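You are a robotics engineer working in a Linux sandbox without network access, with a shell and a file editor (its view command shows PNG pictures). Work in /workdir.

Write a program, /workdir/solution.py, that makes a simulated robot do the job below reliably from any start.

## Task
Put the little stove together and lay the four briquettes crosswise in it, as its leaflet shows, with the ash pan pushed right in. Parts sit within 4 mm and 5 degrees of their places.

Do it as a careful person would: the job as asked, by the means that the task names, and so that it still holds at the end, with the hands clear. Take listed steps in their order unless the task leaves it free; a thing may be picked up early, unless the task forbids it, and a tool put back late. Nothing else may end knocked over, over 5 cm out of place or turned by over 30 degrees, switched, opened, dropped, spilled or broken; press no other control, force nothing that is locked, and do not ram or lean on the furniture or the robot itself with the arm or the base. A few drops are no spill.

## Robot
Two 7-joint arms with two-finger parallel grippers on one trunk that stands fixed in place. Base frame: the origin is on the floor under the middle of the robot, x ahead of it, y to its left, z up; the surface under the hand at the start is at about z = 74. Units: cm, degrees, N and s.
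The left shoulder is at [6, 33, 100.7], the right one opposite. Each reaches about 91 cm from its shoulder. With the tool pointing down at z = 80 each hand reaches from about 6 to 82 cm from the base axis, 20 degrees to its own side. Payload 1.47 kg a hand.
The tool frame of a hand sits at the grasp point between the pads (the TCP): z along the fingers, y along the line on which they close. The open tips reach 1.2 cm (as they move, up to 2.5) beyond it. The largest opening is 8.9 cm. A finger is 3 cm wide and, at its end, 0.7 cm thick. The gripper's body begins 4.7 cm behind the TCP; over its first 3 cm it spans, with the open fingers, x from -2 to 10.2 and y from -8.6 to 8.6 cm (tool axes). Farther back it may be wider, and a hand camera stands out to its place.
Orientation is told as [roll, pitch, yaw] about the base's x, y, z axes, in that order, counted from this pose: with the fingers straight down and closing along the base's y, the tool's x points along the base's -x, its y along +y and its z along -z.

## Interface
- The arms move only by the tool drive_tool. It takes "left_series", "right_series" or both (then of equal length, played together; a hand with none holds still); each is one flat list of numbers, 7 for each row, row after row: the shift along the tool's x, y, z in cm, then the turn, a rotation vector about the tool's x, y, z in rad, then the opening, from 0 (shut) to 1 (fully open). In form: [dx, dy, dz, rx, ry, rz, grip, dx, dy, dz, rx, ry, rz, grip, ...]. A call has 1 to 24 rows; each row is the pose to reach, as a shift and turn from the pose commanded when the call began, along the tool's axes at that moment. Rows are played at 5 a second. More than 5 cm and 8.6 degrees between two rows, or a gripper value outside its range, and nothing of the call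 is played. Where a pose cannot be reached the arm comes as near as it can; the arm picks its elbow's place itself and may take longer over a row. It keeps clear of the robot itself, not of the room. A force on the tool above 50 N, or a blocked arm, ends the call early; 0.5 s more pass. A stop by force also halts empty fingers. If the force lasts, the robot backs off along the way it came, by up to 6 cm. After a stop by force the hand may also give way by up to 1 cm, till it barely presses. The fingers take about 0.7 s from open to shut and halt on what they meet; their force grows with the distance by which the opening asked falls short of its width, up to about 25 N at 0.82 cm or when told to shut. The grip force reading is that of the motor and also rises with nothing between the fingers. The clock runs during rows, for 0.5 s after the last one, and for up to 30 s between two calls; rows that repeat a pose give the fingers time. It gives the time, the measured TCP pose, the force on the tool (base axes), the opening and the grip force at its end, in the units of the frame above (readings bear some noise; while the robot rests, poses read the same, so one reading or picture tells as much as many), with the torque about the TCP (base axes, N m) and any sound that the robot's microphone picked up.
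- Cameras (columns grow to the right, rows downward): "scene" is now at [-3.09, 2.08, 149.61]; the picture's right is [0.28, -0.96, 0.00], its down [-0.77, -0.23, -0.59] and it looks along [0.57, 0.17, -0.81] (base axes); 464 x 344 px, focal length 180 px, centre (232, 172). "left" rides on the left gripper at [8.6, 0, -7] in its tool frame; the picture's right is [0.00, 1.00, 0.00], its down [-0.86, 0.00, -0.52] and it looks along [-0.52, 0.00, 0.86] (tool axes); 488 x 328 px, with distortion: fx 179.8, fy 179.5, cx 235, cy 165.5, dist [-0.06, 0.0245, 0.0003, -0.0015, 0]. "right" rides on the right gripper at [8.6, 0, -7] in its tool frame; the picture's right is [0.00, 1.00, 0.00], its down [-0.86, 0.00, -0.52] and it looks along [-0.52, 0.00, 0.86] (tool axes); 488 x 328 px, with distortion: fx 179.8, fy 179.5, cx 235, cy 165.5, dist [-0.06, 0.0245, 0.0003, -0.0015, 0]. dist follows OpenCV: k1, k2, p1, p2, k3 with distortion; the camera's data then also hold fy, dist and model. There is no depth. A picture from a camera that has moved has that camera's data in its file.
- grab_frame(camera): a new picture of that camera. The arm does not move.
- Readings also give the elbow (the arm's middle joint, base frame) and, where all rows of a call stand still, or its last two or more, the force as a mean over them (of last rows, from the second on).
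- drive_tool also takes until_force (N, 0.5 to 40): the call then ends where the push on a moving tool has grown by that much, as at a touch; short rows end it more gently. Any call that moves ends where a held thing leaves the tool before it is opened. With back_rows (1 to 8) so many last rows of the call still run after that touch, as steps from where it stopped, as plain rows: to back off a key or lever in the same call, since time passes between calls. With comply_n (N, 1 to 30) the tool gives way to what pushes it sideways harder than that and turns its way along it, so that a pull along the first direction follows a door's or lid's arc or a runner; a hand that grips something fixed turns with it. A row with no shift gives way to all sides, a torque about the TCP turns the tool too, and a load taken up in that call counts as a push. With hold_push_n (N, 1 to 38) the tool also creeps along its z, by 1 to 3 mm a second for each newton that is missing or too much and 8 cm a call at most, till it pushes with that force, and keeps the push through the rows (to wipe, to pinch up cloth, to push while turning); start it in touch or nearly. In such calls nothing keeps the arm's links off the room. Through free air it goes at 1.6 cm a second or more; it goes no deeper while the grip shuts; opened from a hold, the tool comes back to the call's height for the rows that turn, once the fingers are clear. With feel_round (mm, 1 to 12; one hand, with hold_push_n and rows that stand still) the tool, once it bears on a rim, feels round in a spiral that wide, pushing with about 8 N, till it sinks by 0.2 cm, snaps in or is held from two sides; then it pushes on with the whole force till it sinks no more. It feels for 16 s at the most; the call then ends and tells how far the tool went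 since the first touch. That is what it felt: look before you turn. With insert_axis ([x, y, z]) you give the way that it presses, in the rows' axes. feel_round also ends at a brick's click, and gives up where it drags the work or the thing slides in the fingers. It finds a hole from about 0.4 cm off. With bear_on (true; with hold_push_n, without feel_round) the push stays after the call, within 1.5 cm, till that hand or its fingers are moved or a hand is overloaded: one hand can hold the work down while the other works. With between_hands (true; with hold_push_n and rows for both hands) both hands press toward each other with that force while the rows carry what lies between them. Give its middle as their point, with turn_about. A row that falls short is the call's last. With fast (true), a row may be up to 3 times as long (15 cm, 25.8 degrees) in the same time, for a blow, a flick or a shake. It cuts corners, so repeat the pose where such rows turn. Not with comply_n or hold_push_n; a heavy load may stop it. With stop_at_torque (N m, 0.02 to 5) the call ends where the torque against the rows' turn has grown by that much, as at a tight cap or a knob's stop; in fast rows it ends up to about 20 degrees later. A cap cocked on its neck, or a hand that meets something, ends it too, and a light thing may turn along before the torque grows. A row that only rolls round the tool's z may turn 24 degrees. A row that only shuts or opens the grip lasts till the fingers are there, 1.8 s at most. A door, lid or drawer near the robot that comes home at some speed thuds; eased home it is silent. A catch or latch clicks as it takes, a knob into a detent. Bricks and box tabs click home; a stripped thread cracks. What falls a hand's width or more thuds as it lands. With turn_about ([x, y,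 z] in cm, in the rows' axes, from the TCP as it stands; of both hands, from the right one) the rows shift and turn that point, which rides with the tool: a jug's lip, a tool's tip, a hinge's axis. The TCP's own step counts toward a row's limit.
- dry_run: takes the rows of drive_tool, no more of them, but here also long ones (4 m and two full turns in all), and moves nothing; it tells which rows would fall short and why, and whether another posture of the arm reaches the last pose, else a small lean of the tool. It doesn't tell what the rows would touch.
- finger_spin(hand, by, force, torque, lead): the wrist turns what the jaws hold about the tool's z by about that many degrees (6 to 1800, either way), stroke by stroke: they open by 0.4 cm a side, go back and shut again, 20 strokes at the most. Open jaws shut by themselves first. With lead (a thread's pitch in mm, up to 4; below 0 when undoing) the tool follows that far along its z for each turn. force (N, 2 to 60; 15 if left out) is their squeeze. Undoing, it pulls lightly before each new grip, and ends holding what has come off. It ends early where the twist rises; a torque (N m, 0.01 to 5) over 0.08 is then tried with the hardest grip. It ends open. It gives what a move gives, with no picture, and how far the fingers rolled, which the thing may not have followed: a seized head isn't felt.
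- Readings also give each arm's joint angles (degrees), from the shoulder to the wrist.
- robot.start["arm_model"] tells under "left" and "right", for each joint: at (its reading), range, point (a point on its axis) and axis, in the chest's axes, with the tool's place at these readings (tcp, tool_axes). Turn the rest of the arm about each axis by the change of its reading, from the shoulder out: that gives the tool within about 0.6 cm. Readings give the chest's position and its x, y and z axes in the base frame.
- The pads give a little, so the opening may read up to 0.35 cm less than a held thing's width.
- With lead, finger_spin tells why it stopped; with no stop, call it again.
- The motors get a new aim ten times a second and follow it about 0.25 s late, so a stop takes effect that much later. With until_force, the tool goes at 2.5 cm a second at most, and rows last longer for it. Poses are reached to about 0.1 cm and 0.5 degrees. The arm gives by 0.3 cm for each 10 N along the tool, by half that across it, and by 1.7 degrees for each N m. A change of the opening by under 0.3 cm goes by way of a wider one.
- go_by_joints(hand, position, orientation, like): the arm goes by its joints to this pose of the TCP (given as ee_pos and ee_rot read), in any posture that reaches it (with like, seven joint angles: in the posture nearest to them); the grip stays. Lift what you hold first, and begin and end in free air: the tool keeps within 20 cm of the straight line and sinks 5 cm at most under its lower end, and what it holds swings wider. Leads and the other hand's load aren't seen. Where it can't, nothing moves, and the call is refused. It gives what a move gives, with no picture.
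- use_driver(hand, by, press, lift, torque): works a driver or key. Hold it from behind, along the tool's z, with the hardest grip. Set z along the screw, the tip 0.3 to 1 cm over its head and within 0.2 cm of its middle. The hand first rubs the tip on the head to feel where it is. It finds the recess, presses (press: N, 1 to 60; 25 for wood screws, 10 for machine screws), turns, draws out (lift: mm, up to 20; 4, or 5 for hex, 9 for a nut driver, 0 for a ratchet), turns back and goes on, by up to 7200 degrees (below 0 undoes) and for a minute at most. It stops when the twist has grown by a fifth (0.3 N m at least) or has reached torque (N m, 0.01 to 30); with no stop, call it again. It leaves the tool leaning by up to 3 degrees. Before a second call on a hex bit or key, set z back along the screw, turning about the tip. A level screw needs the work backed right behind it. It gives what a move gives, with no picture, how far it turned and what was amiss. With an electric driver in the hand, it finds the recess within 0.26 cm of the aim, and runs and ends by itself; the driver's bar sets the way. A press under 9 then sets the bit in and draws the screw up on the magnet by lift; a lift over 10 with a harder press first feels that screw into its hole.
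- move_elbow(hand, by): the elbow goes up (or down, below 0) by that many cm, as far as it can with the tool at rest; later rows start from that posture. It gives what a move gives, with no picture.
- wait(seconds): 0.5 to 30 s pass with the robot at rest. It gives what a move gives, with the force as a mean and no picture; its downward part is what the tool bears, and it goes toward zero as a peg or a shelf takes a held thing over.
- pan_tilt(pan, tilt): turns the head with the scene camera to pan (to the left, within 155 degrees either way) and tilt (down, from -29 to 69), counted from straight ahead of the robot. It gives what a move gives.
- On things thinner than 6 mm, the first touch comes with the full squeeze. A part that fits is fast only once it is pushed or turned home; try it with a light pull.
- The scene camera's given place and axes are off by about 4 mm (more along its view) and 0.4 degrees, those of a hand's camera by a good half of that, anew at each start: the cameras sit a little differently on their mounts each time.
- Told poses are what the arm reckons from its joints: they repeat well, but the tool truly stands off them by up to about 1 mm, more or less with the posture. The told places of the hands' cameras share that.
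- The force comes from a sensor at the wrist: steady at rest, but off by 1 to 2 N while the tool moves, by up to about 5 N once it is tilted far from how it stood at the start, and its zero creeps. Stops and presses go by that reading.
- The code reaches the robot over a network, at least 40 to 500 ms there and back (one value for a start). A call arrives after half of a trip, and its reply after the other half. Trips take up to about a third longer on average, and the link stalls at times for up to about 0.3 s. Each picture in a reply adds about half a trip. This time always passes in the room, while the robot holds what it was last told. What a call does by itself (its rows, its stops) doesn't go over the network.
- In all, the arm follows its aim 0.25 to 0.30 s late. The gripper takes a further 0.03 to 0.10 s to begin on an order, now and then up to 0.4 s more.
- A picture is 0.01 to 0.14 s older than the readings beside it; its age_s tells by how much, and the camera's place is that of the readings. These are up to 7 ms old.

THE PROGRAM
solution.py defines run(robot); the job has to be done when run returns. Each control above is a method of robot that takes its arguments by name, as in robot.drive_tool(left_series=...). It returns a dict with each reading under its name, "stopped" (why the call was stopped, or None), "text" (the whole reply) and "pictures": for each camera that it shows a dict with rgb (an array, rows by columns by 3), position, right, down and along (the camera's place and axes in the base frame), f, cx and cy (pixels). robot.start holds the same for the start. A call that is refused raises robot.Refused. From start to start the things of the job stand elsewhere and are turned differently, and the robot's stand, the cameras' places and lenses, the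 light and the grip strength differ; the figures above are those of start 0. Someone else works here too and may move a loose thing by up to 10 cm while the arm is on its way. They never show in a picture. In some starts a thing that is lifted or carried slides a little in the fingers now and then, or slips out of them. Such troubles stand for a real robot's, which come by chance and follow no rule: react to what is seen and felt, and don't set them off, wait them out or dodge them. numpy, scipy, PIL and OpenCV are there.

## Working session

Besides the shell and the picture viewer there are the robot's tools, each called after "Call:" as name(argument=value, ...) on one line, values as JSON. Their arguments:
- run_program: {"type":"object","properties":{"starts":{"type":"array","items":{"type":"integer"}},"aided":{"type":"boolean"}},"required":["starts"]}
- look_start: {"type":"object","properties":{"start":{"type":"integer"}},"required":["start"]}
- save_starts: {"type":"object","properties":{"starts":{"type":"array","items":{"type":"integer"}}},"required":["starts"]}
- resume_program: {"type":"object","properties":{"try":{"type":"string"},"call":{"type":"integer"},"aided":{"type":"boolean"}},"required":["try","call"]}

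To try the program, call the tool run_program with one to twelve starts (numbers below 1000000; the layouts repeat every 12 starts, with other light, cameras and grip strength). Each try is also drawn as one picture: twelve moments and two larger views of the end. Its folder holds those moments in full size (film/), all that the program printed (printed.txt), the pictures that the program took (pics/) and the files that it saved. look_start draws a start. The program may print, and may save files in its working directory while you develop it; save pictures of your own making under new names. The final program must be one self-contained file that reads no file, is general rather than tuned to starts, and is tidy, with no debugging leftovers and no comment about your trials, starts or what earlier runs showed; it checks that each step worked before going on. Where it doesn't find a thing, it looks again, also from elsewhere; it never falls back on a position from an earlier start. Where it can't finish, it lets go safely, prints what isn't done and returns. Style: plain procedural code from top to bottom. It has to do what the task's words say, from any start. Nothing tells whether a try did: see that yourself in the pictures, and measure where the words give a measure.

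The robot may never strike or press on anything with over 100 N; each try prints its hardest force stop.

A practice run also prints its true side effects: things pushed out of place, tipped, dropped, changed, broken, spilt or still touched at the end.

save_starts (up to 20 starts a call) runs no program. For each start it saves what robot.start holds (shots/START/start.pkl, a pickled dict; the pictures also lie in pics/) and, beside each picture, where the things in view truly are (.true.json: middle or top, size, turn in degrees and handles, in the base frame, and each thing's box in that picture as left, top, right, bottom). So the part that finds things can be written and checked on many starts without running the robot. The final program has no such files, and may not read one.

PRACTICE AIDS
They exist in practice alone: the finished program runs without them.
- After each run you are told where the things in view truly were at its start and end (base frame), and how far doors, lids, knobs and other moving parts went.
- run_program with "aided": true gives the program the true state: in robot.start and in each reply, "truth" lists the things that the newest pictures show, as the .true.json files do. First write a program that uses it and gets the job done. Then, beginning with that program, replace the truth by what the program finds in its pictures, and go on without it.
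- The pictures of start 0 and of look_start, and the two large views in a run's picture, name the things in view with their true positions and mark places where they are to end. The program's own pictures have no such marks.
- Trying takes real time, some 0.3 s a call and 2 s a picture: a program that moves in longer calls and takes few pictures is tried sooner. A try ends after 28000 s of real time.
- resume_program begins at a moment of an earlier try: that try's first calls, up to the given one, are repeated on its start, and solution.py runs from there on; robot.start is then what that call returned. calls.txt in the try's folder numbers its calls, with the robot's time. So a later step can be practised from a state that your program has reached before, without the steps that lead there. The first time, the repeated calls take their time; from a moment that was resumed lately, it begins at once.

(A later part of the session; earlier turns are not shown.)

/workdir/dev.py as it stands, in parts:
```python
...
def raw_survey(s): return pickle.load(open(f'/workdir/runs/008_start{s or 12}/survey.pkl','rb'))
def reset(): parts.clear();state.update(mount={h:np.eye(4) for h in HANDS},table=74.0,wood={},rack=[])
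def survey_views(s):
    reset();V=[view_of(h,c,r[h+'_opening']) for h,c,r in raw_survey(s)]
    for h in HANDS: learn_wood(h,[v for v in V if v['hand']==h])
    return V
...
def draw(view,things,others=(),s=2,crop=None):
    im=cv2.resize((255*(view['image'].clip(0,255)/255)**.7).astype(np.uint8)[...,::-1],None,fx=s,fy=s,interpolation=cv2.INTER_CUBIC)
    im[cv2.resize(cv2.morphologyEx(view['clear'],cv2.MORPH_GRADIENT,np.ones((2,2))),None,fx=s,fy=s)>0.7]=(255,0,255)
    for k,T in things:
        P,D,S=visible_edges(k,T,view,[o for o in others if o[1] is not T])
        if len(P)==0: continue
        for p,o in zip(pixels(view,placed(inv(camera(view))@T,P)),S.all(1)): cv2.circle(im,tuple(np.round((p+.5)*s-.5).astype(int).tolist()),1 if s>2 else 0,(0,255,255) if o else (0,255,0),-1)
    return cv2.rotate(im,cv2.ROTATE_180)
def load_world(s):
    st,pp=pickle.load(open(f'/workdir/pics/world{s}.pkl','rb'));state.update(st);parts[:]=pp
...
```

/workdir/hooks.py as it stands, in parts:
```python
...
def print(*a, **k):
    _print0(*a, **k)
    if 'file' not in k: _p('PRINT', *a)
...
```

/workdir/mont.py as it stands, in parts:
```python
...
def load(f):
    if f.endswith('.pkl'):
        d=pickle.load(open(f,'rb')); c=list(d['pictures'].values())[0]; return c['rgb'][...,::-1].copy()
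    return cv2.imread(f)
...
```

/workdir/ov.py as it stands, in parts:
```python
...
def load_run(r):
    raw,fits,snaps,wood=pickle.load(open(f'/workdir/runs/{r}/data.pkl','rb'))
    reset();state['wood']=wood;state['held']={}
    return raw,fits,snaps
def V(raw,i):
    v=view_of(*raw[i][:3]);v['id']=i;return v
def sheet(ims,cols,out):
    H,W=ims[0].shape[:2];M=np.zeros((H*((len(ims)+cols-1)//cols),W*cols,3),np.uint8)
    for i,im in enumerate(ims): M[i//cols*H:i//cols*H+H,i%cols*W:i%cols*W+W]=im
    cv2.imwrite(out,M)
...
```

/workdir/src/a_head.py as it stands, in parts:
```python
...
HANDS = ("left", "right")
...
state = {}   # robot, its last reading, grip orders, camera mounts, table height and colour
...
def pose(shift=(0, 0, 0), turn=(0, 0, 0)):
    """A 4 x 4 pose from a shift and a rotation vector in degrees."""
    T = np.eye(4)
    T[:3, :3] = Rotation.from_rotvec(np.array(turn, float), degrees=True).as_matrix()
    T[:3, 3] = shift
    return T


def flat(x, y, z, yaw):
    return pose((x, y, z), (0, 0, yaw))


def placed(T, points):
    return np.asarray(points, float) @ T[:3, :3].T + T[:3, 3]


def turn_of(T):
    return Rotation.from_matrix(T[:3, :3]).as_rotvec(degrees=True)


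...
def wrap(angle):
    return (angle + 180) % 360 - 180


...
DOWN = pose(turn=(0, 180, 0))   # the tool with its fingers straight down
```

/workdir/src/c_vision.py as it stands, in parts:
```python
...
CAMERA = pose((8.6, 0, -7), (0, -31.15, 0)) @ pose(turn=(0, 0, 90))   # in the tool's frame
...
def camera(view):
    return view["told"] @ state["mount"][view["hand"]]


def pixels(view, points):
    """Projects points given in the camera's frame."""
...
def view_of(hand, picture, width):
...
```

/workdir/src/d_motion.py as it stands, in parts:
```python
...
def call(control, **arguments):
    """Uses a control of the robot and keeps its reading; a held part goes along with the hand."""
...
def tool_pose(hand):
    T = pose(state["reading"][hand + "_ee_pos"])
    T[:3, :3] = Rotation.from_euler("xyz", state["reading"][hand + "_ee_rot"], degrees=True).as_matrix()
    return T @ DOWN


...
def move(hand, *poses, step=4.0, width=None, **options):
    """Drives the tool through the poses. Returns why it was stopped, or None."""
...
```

View /workdir/pics/m.png

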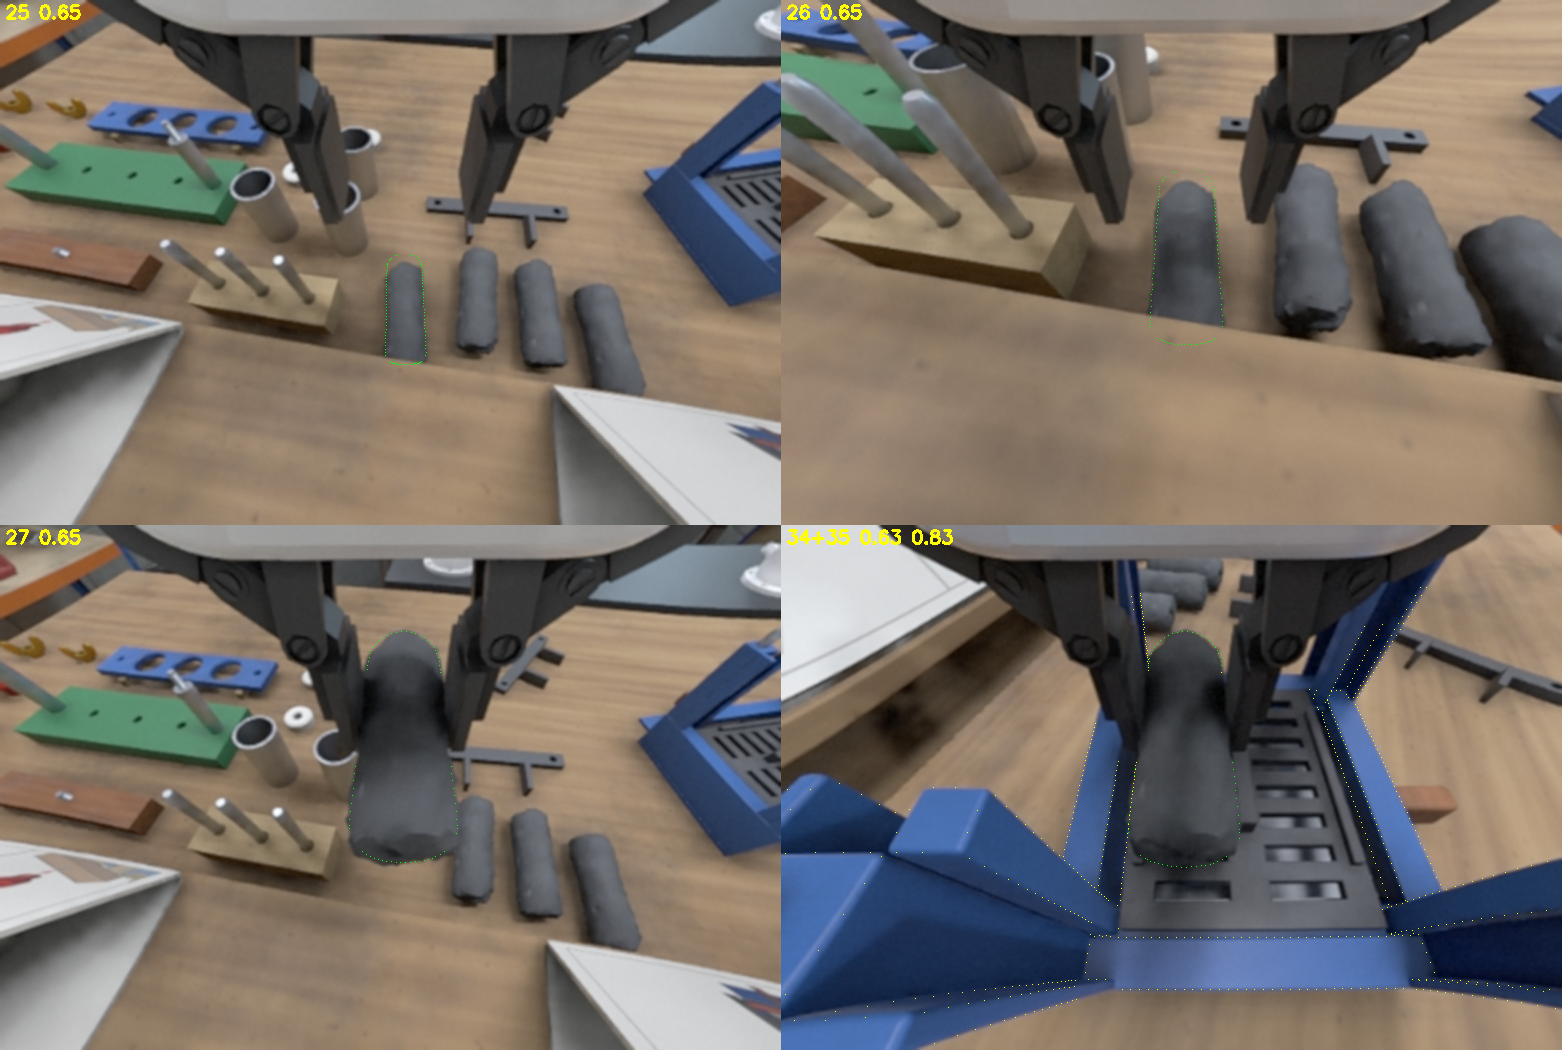

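```bash
cd /workdir; cat > t10.py <<'E'
from ov import *
np.set_printoptions(precision=3,suppress=True,linewidth=200)
reset()
for s in range(0,12,2):
    D={h:[] for h in HANDS}
    for h,c,r in raw_survey(s):
        state['reading']=r;v=view_of(h,c,8.8)
        M=inv(tool_pose(h))@v['told']@inv(CAMERA);D[h].append(np.r_[M[:3,3],turn_of(M)])
    print(s,*[ (np.mean(D[h],0)) for h in HANDS],np.std(D['left'],0))
raw,fits,snaps=load_run('010_start0');state['mount']=fits[25]['mount']
def ray(f,u,w,ox,oy):
    v=V(raw,fits[f]['ids'][-1]);u=487-((u-ox+.5)/1.6-.5);w=327-((w-oy+.5)/1.6-.5)
    fx,fy,cx,cy,*d=v['lens'];p=cv2.undistortPoints(np.array([[[u,w]]],float),np.array([[fx,0,cx],[0,fy,cy],[0,0,1]]),np.array(d))[0,0]
    C=camera(v);return C[:3,3],C[:3,:3]@np.r_[p,1]
def at(r,z): return r[0]+r[1]*(z-r[0][2])/r[1][2]
for z in (79,79.5,80):
    print(z,at(ray(25,400,362,0,0),z),at(ray(26,1180,320,781,0),z),at(ray(26,850,272,781,0),z),at(ray(25,556,387,0,0),z),at(ray(27,548,942,0,525),z),at(ray(25,182,325,0,0),z))
# side edge of the leaflet: lies in the plane y=const
y=at(ray(25,556,387,0,0),79.5)[1]
for r in (ray(25,686,524,0,0),ray(25,620,455,0,0),ray(27,650,1049,0,525),ray(25,552,524,0,0)): print(r[0]+r[1]*(y-r[0][1])/r[1][1])
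E
python t10.py; grep -rh -A0 -o '"name": "stove leaflet"[^}]*' runs/*/pics/*.true.json shots/*/pics/*.true.json 2>/dev/null | sort | uniq -c | head -5; python - <<'E'
import pickle
for r in ('010_start0','010_start8'):
    raw=pickle.load(open(f'/workdir/runs/{r}/data.pkl','rb'))[0]
    S={(t['name'],str(t['centre']),str(t['size']),t['yaw'],t['tilt'],str(t['foot_top_z'])) for x in raw for t in (x[3]['things'] if isinstance(x[3],dict) else x[3]) if t['foot_top_z'][1]>82 and 'tile' not in t['name'] and 'frame' not in t['name'] and t['foot_top_z'][0]<80}
    for s in sorted(S): print(s)
E
```

```text
0 [-0.072  0.017 -0.058 -0.036  0.012  0.057] [-0.049 -0.005 -0.031  0.008  0.024 -0.067] [0.046 0.028 0.018 0.097 0.088 0.034]
2 [-0.006 -0.041 -0.003  0.003  0.036  0.082] [-0.021  0.017 -0.02  -0.031  0.03   0.054] [0.041 0.01  0.045 0.017 0.008 0.02 ]
4 [-0.097 -0.002 -0.06  -0.006 -0.02   0.129] [-0.03  -0.011 -0.031 -0.074  0.024  0.062] [0.042 0.031 0.038 0.049 0.105 0.128]
6 [-0.012 -0.005 -0.013 -0.031  0.059  0.184] [-0.007  0.005 -0.015 -0.039  0.094  0.082] [0.019 0.065 0.031 0.087 0.044 0.063]
8 [-0.067 -0.044 -0.044 -0.036  0.022  0.142] [-0.076 -0.073 -0.029  0.084  0.067 -0.074] [0.004 0.028 0.019 0.041 0.069 0.089]
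10 [-0.024 -0.001 -0.04   0.052 -0.021 -0.005] [ 0.014  0.024 -0.038  0.042  0.009 -0.061] [0.021 0.049 0.017 0.022 0.034 0.078]
79 [ 79.375 -32.009  79.   ] [ 78.866 -31.889  79.   ] [ 79.296 -46.042  79.   ] [ 79.429 -20.594  79.   ] [ 79.588 -20.797  79.   ] [ 79.507 -49.959  79.   ]
79.5 [ 79.454 -31.989  79.5  ] [ 79.037 -31.847  79.5  ] [ 79.445 -45.304  79.5  ] [ 79.508 -20.829  79.5  ] [ 79.641 -21.016  79.5  ] [ 79.584 -49.536  79.5  ]
80 [ 79.534 -31.968  80.   ] [ 79.207 -31.804  80.   ] [ 79.594 -44.566  80.   ] [ 79.586 -21.065  80.   ] [ 79.694 -21.234  80.   ] [ 79.661 -49.113  80.   ]
[ 84.684 -20.829  88.062]
[ 83.025 -20.829  85.308]
[ 83.638 -20.829  87.374]
[ 87.578 -20.829  77.389]
('core pin', '[75.0, -41.1, 79.5]', '[1.0, 1.0, 10.0]', -90.0, 0, '[74.5, 84.5]')
('core pin', '[75.0, -45.5, 79.5]', '[1.0, 1.0, 10.0]', -90.0, 0, '[74.5, 84.5]')
```

```bash
cd /workdir; cat > t11.py <<'E'
from ov import *
def lines(v,im,s):
    segs=[((79.5,-60,79.5),(79.5,60,79.5))]+[((79.6+h*np.tan(np.radians(32)),-60,79.5+h),(79.6+h*np.tan(np.radians(32)),60,79.5+h)) for h in (10,)]+[((79.6,y,79.5),(79.6+29.6*np.tan(np.radians(32)),y,109.1)) for y in YS]
    for a,b in segs:
        P=placed(inv(camera(v)),np.linspace(a,b,120));P=P[P[:,2]>1];P=P[norm(P[:,:2],axis=1)<1.9*P[:,2]]
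        for p in pixels(v,P): cv2.circle(im,(int((487-p[0])*s),int((327-p[1])*s)),1,(0,0,255),-1)
ims=[]
for r,ff,YS in (('010_start8',(25,26),(-31,9)),('010_start0',(25,),(-21,19))):
    raw,fits,snaps=load_run(r);state['mount']=fits[25]['mount']
    for f in ff:
        v=V(raw,fits[f]['ids'][-1]);im=np.ascontiguousarray(draw(v,[],s=1));lines(v,im,1);ims.append(im)
YS=()
for s in (1,2,3,4,5,6,9,10,11):
    W=survey_views(s);load_world(s);v=W[4];im=np.ascontiguousarray(draw(v,[],s=1));lines(v,im,1);ims.append(im)
sheet(ims,3,'pics/m.png')
E
python t11.py
```

```text
(no output)
```

View /workdir/pics/m.png

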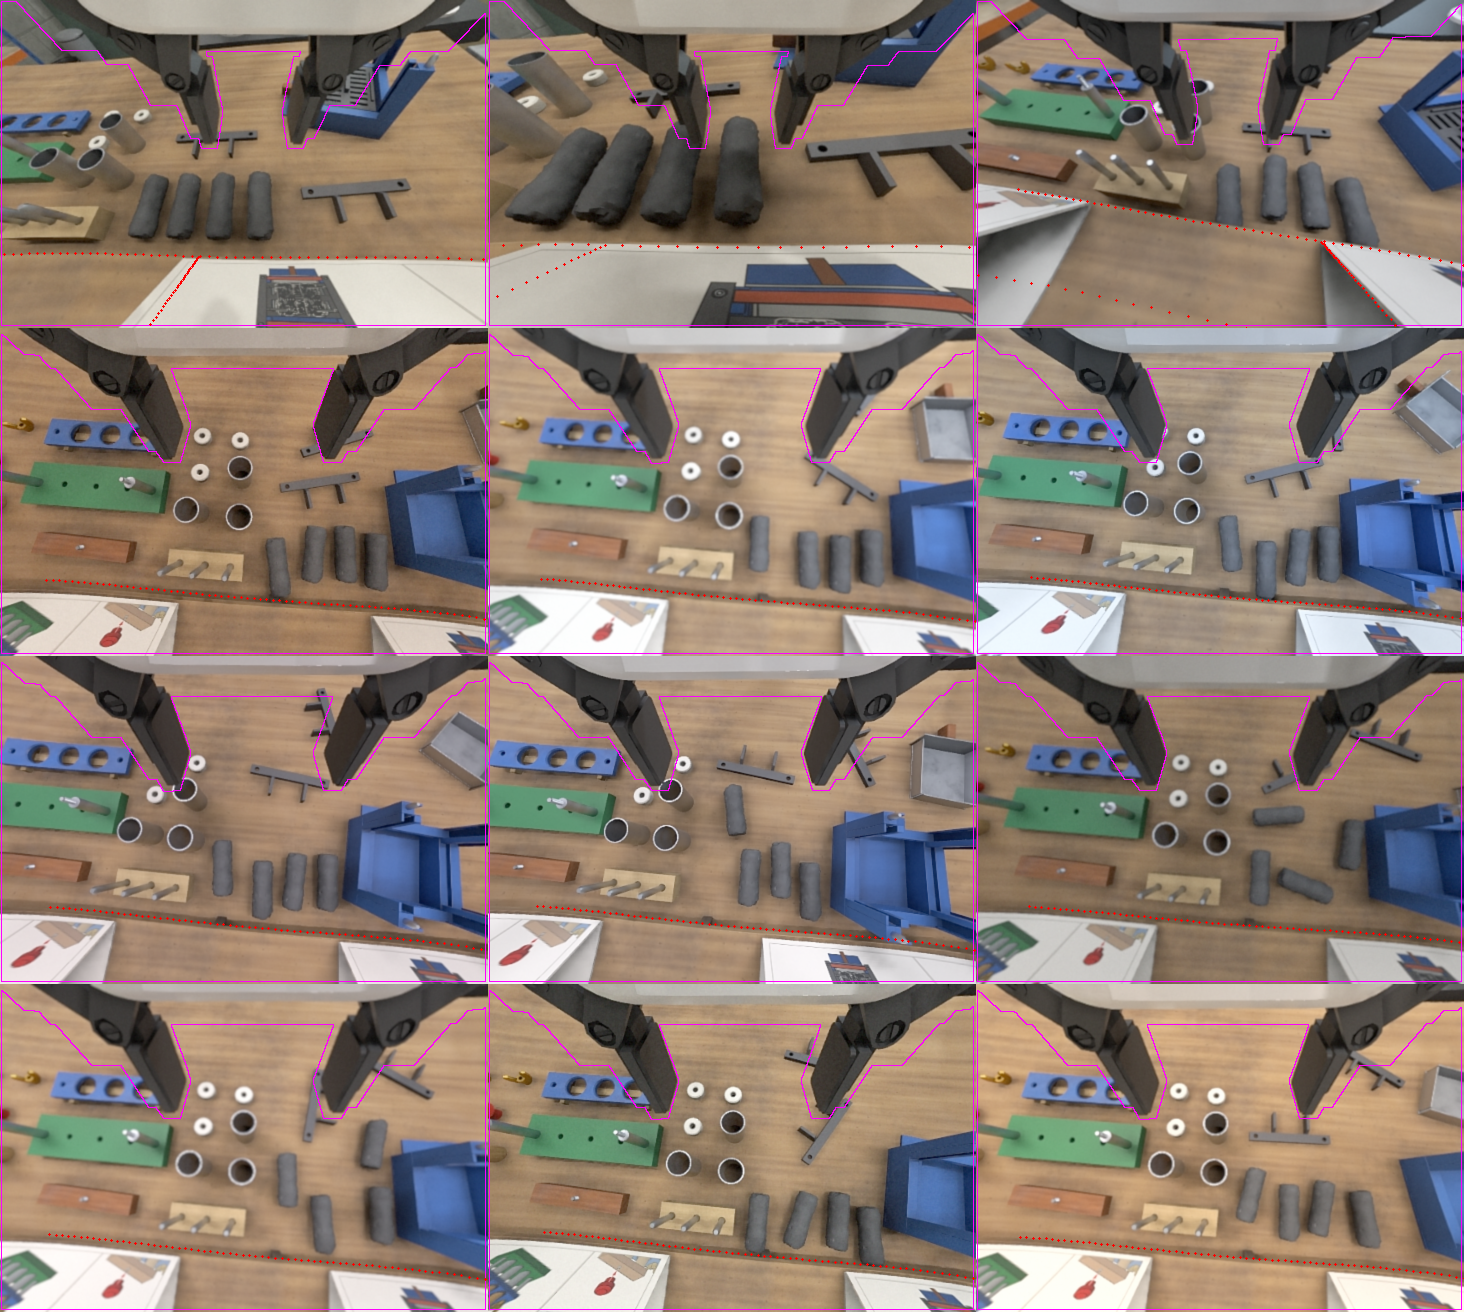

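```bash
cd /workdir; cat > exp6.py <<'E'

def run(robot):
    np.set_printoptions(precision=2, suppress=True, linewidth=220)
    state.update(robot=robot,reading=robot.start,grip={'left':1,'right':1},held={})
    h='left';f=open('log.txt','w')
    call('go_by_joints',hand=h,position=[36,55,106],orientation=[0,0,wrap(180+36)],like=[-36,-20,0,120,0,80,0])
    move(h,flat(55,5,97,108)@DOWN)
    def cam():
        p=robot.grab_frame(camera=h)['pictures'][h]
        T=pose(p['position']);T[:3,:3]=Rotation.from_matrix(np.array([p['right'],p['down'],p['along']]).T).as_matrix()
        return T@inv(pose((8.56, 0, -7.03), (0, -31.15, 0)) @ pose(turn=(0, 0, 90)))
    C=cam()
    def step(d,n=1,hold=0,**o):
        nonlocal C
        rows=[list(np.array(d[:3])*s)+list(np.radians(d[3:])*s)+[1] for s in list(np.arange(1,n+1)/n)+[1]*hold]
        call('drive_tool',left_series=np.ravel(rows).tolist(),**o);C=C@pose(d[:3],d[3:])
        E=inv(C)@cam();R=inv(C)@tool_pose(h)
        print(d,n,hold,o,'cam',E[:3,3],turn_of(E),'read',R[:3,3],turn_of(R),state['reading']['left_joint angles'],file=f,flush=True)
    step([0]*6);step([0]*6,1,5)
    for a in (0,1):
        for v in (.05,.05,.1,-.05,-.05,-.1,-.2,.2):
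            d=[0]*6;d[a]=v;step(d)
    for v in (.2,.2,-.2,-.2): step([0,0,0,0,0,v])
    for i in range(3): step([0,0,1,0,0,0],3)
    for i in range(2): step([0,0,-1,0,0,0],3)
    for i in range(3): step([0,0,1,0,0,0],5,until_force=3)
    step([0,0,-4,0,0,0],3,4)
    step([0,0,3,0,0,0],3,4)
E
cat src/a_head.py src/b_models.py src/d_motion.py exp6.py > solution.py
```

```text
(no output)
```

Call:
run_program(starts=[7])

```text
start 7: the program ran to its end; ended at 65 s after 67 calls; force stops 0; side effects: none; picture: runs/011_start7/film.png
truly, at the start (base frame, cm): stove frame middle [49.3, -1.3, 81.5], turned -178.0 degrees; ash pan middle [54.7, 17.0, 75.8], turned -90.0 degrees; grate middle [52.1, 35.9, 74.8], turned 144.0 degrees; test briquette middle [73.6, -9.2, 75.7], turned 84.0 degrees; test briquette middle [72.0, -20.1, 75.7], turned -180.0 degrees; test briquette middle [72.0, -25.9, 75.7], turned 0.0 degrees; test briquette middle [72.0, -31.7, 75.7], turned -180.0 degrees; narrow clay tile middle [66.9, 29.5, 79.0], turned -90.0 degrees; narrow clay tile middle [70.3, 29.5, 79.0], turned -90.0 degrees; wide clay tile middle [73.7, 29.5, 79.0], turned -90.0 degrees; wide clay tile middle [77.1, 29.5, 79.0], turned -90.0 degrees; pot rest middle [46.1, -30.7, 75.0], turned 114.0 degrees; pot rest middle [59.6, -23.0, 75.0], turned -180.0 degrees; wrapped briquette middle [42.0, 63.7, 75.9], turned 4.0 degrees; wrapped briquette middle [42.0, 71.1, 75.9], turned 2.0 degrees; press pipe middle [58.5, -40.5, 77.7], turned -90.0 degrees
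truly, at the end (base frame, cm): stove frame middle [49.3, -1.3, 81.5], turned -178.0 degrees; ash pan middle [54.7, 17.0, 75.8], turned -90.0 degrees; grate middle [52.1, 35.9, 74.8], turned 144.0 degrees; test briquette middle [73.6, -9.2, 75.7], turned 84.0 degrees; test briquette middle [72.0, -20.1, 75.7], turned -180.0 degrees; test briquette middle [72.0, -25.9, 75.7], turned 0.0 degrees; test briquette middle [72.0, -31.7, 75.7], turned -180.0 degrees; narrow clay tile middle [66.9, 29.5, 79.0], turned -90.0 degrees; narrow clay tile middle [70.3, 29.5, 79.0], turned -90.0 degrees; wide clay tile middle [73.7, 29.5, 79.0], turned -90.0 degrees; wide clay tile middle [77.1, 29.5, 79.0], turned -90.0 degrees; pot rest middle [46.1, -30.7, 75.0], turned 114.0 degrees; pot rest middle [59.6, -23.0, 75.0], turned -180.0 degrees; stove leaflet middle [89.4, -1.0, 94.3], turned -90.0 degrees; slotted block middle [72.0, 29.5, 75.3], turned -90.0 degrees; press pipe middle [58.5, -40.5, 77.7], turned -90.0 degrees
```

```bash
cd /workdir; sed -e 's/  */ /g' runs/011_start7/log.txt
```

```text
[0, 0, 0, 0, 0, 0] 1 0 {} cam [ 0. -0. -0.01] [ 0. -0. -0.] read [ 0.05 -0.02 0. ] [-0.09 -0.01 -0.01] [3.6, 20.3, 30.9, 93.2, -10.9, 69.2, -35.2]
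[0, 0, 0, 0, 0, 0] 1 5 {} cam [ 0. -0. -0.01] [ 0. -0. -0.] read [ 0.05 -0.02 0. ] [-0.09 -0.01 -0.01] [3.6, 20.3, 30.9, 93.2, -10.9, 69.2, -35.2]
[0.05, 0, 0, 0, 0, 0] 1 0 {} cam [ 0.05 0.05 -0. ] [-0. -0.02 0.02] read [0.09 0.03 0. ] [-0.09 -0.01 0.09] [3.7, 20.5, 30.9, 93.0, -10.9, 69.2, -35.1]
[0.05, 0, 0, 0, 0, 0] 1 0 {} cam [-0. 0.05 -0. ] [ 0. -0.03 0.02] read [0.04 0.02 0. ] [-0.09 -0.01 -0.01] [3.7, 20.5, 30.9, 93.0, -10.9, 69.2, -35.1]
[0.1, 0, 0, 0, 0, 0] 1 0 {} cam [ 0.02 -0.02 -0.01] [-0.01 -0.02 0.02] read [ 0.06 -0.04 -0. ] [-0.09 -0.01 -0.01] [3.9, 20.8, 30.9, 92.6, -11.1, 69.4, -35.0]
[-0.05, 0, 0, 0, 0, 0] 1 0 {} cam [ 0.07 -0.01 -0.01] [-0.01 -0.03 0.02] read [ 0.1 -0.05 0.01] [-0.09 -0.01 -0.01] [3.9, 20.7, 30.9, 92.7, -11.1, 69.4, -35.0]
[-0.05, 0, 0, 0, 0, 0] 1 0 {} cam [ 0.12 -0.01 -0.01] [-0.01 -0.03 0.02] read [ 0.15 -0.05 0.01] [-0.09 -0.01 -0.01] [3.9, 20.7, 30.9, 92.7, -11.1, 69.4, -35.0]
[-0.1, 0, 0, 0, 0, 0] 1 0 {} cam [0.08 0.03 0.01] [ 0. -0.02 0.02] read [0.13 0.03 0. ] [-0.09 -0.01 -0.01] [3.7, 20.4, 30.9, 93.1, -10.9, 69.2, -35.1]
[-0.2, 0, 0, 0, 0, 0] 1 0 {} cam [ 0.04 -0.02 -0. ] [ 0.01 -0.02 0. ] read [ 0.11 -0.04 0.03] [-0.09 -0.01 -0.01] [3.4, 20.2, 30.8, 93.4, -10.8, 69.1, -35.4]
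[0.2, 0, 0, 0, 0, 0] 1 0 {} cam [ 0.08 0.04 -0.01] [ 0.01 -0.02 0.03] read [0.11 0.03 0.03] [-0.09 -0.01 0.09] [3.7, 20.4, 30.9, 93.1, -10.9, 69.2, -35.1]
[0, 0.05, 0, 0, 0, 0] 1 0 {} cam [ 0.07 -0.01 -0.01] [ 0.01 -0.02 0.02] read [ 0.09 -0.02 0.03] [-0.09 -0.01 -0.01] [3.7, 20.4, 30.9, 93.1, -10.9, 69.2, -35.1]
[0, 0.05, 0, 0, 0, 0] 1 0 {} cam [ 0.03 0.04 -0.01] [ 0.01 -0.01 0.02] read [0.09 0.02 0.02] [-0.09 -0.01 -0.01] [3.7, 20.2, 30.9, 93.4, -10.8, 69.1, -35.1]
[0, 0.1, 0, 0, 0, 0] 1 0 {} cam [ 0.02 -0.06 -0.01] [ 0.01 -0.01 0.02] read [ 0.08 -0.08 0.02] [-0.09 -0.01 -0.01] [3.7, 20.2, 30.9, 93.4, -10.8, 69.1, -35.1]
[0, -0.05, 0, 0, 0, 0] 1 0 {} cam [ 0.02 -0.01 -0.01] [ 0.01 -0.01 0.02] read [ 0.08 -0.03 0.02] [-0.09 -0.01 -0.01] [3.7, 20.2, 30.9, 93.4, -10.8, 69.1, -35.1]
[0, -0.05, 0, 0, 0, 0] 1 0 {} cam [ 0.02 0.04 -0.01] [ 0.01 -0.01 0.02] read [0.08 0.02 0.02] [-0.09 -0.01 -0.01] [3.7, 20.2, 30.9, 93.4, -10.8, 69.1, -35.1]
[0, -0.1, 0, 0, 0, 0] 1 0 {} cam [0.03 0.04 0.01] [ 0. -0.02 0.01] read [0.08 0.03 0.01] [-0.09 -0.01 -0.01] [3.7, 20.4, 30.9, 93.1, -10.9, 69.2, -35.1]
[0, -0.2, 0, 0, 0, 0] 1 0 {} cam [-0.01 0.02 0.01] [-0.01 -0.01 0.01] read [ 0.05 -0.01 0.02] [-0.09 -0.01 -0.01] [3.7, 20.7, 30.8, 92.8, -11.0, 69.3, -35.3]
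[0, 0.2, 0, 0, 0, 0] 1 0 {} cam [0.01 0.01 0.02] [ 0. -0.03 0.03] read [0.09 0.01 0.04] [-0.09 -0.01 0.09] [3.7, 20.5, 30.8, 93.1, -10.9, 69.2, -35.2]
[0, 0, 0, 0, 0, 0.2] 1 0 {} cam [0.03 0. 0.01] [ 0. -0.03 -0.17] read [0.07 0.02 0.04] [-0.09 -0.01 -0.21] [3.7, 20.4, 30.8, 93.2, -10.9, 69.1, -35.2]
[0, 0, 0, 0, 0, 0.2] 1 0 {} cam [0.02 0.02 0.02] [-0.01 -0.01 0.11] read [0.06 0.01 0.03] [-0.09 -0.01 0.09] [3.6, 20.4, 30.9, 93.2, -10.9, 69.2, -35.7]
[0, 0, 0, 0, 0, -0.2] 1 0 {} cam [0.03 0.04 0.03] [-0. -0.02 -0.17] read [0.06 0.03 0.04] [-0.09 -0.01 -0.21] [3.7, 20.4, 30.8, 93.2, -10.9, 69.1, -35.2]
[0, 0, 0, 0, 0, -0.2] 1 0 {} cam [0.02 0.03 0.03] [-0. -0.02 0.03] read [0.06 0.01 0.04] [-0.09 -0.01 -0.01] [3.7, 20.4, 30.8, 93.2, -10.9, 69.1, -35.2]
[0, 0, 1, 0, 0, 0] 3 0 {} cam [ 0.07 0.02 -0.01] [-0.02 -0.02 0.02] read [ 0.12 -0.01 0.01] [-0.09 -0.01 -0.01] [3.8, 20.9, 30.6, 94.2, -11.2, 67.8, -35.0]
[0, 0, 1, 0, 0, 0] 3 0 {} cam [0.08 0.03 0.01] [-0.02 -0.04 0.02] read [0.13 0.01 0.04] [-0.09 -0.01 -0.01] [3.8, 21.3, 30.5, 95.3, -11.5, 66.3, -34.7]
[0, 0, 1, 0, 0, 0] 3 0 {} cam [-0.01 0. -0. ] [-0.02 -0.02 0.02] read [ 0.06 -0.02 0.03] [-0.09 -0.01 -0.01] [3.8, 21.7, 30.3, 96.4, -11.8, 64.8, -34.6]
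[0, 0, -1, 0, 0, 0] 3 0 {} cam [ 0.03 0.03 -0.01] [-0. -0.01 0.02] read [ 0.07 -0.01 -0.02] [-0.09 -0.01 -0.01] [3.8, 21.1, 30.4, 95.4, -11.4, 66.2, -34.9]
[0, 0, -1, 0, 0, 0] 3 0 {} cam [ 0.08 0.06 -0.01] [-0. -0.02 0.03] read [ 0.15 0.04 -0.02] [ 0.01 -0.01 0.09] [3.9, 20.7, 30.6, 94.3, -11.1, 67.7, -35.0]
[0, 0, 1, 0, 0, 0] 5 0 {'until_force': 3} cam [0.06 0.01 0.02] [-0.01 -0.02 0.01] read [ 0.1 -0. 0.02] [-0.09 -0.01 -0.01] [3.9, 21.2, 30.3, 95.3, -11.4, 66.3, -34.8]
[0, 0, 1, 0, 0, 0] 5 0 {'until_force': 3} cam [0.06 0.02 0.01] [-0.02 -0.04 -0. ] read [ 0.09 -0. 0.04] [-0.09 -0.01 -0.01] [4.0, 21.7, 30.2, 96.4, -11.7, 64.8, -34.6]
[0, 0, 1, 0, 0, 0] 5 0 {'until_force': 3} cam [0.06 0.01 0.01] [-0.02 -0.02 0.02] read [ 0.12 -0.02 0.04] [-0.09 -0.01 -0.01] [4.1, 22.2, 29.9, 97.3, -12.1, 63.4, -34.4]
[0, 0, -4, 0, 0, 0] 3 4 {} cam [ 0.04 -0.03 0.03] [-0.01 -0.03 0.02] read [ 0.11 -0.01 0.03] [-0.09 -0.01 -0.01] [4.1, 20.4, 30.4, 93.0, -10.8, 69.2, -35.3]
[0, 0, 3, 0, 0, 0] 3 4 {} cam [0.03 0.01 0.02] [-0. -0.02 0.03] read [0.1 0. 0.03] [-0.09 -0.01 -0.01] [4.2, 21.6, 29.9, 96.5, -11.6, 64.7, -34.7]
```

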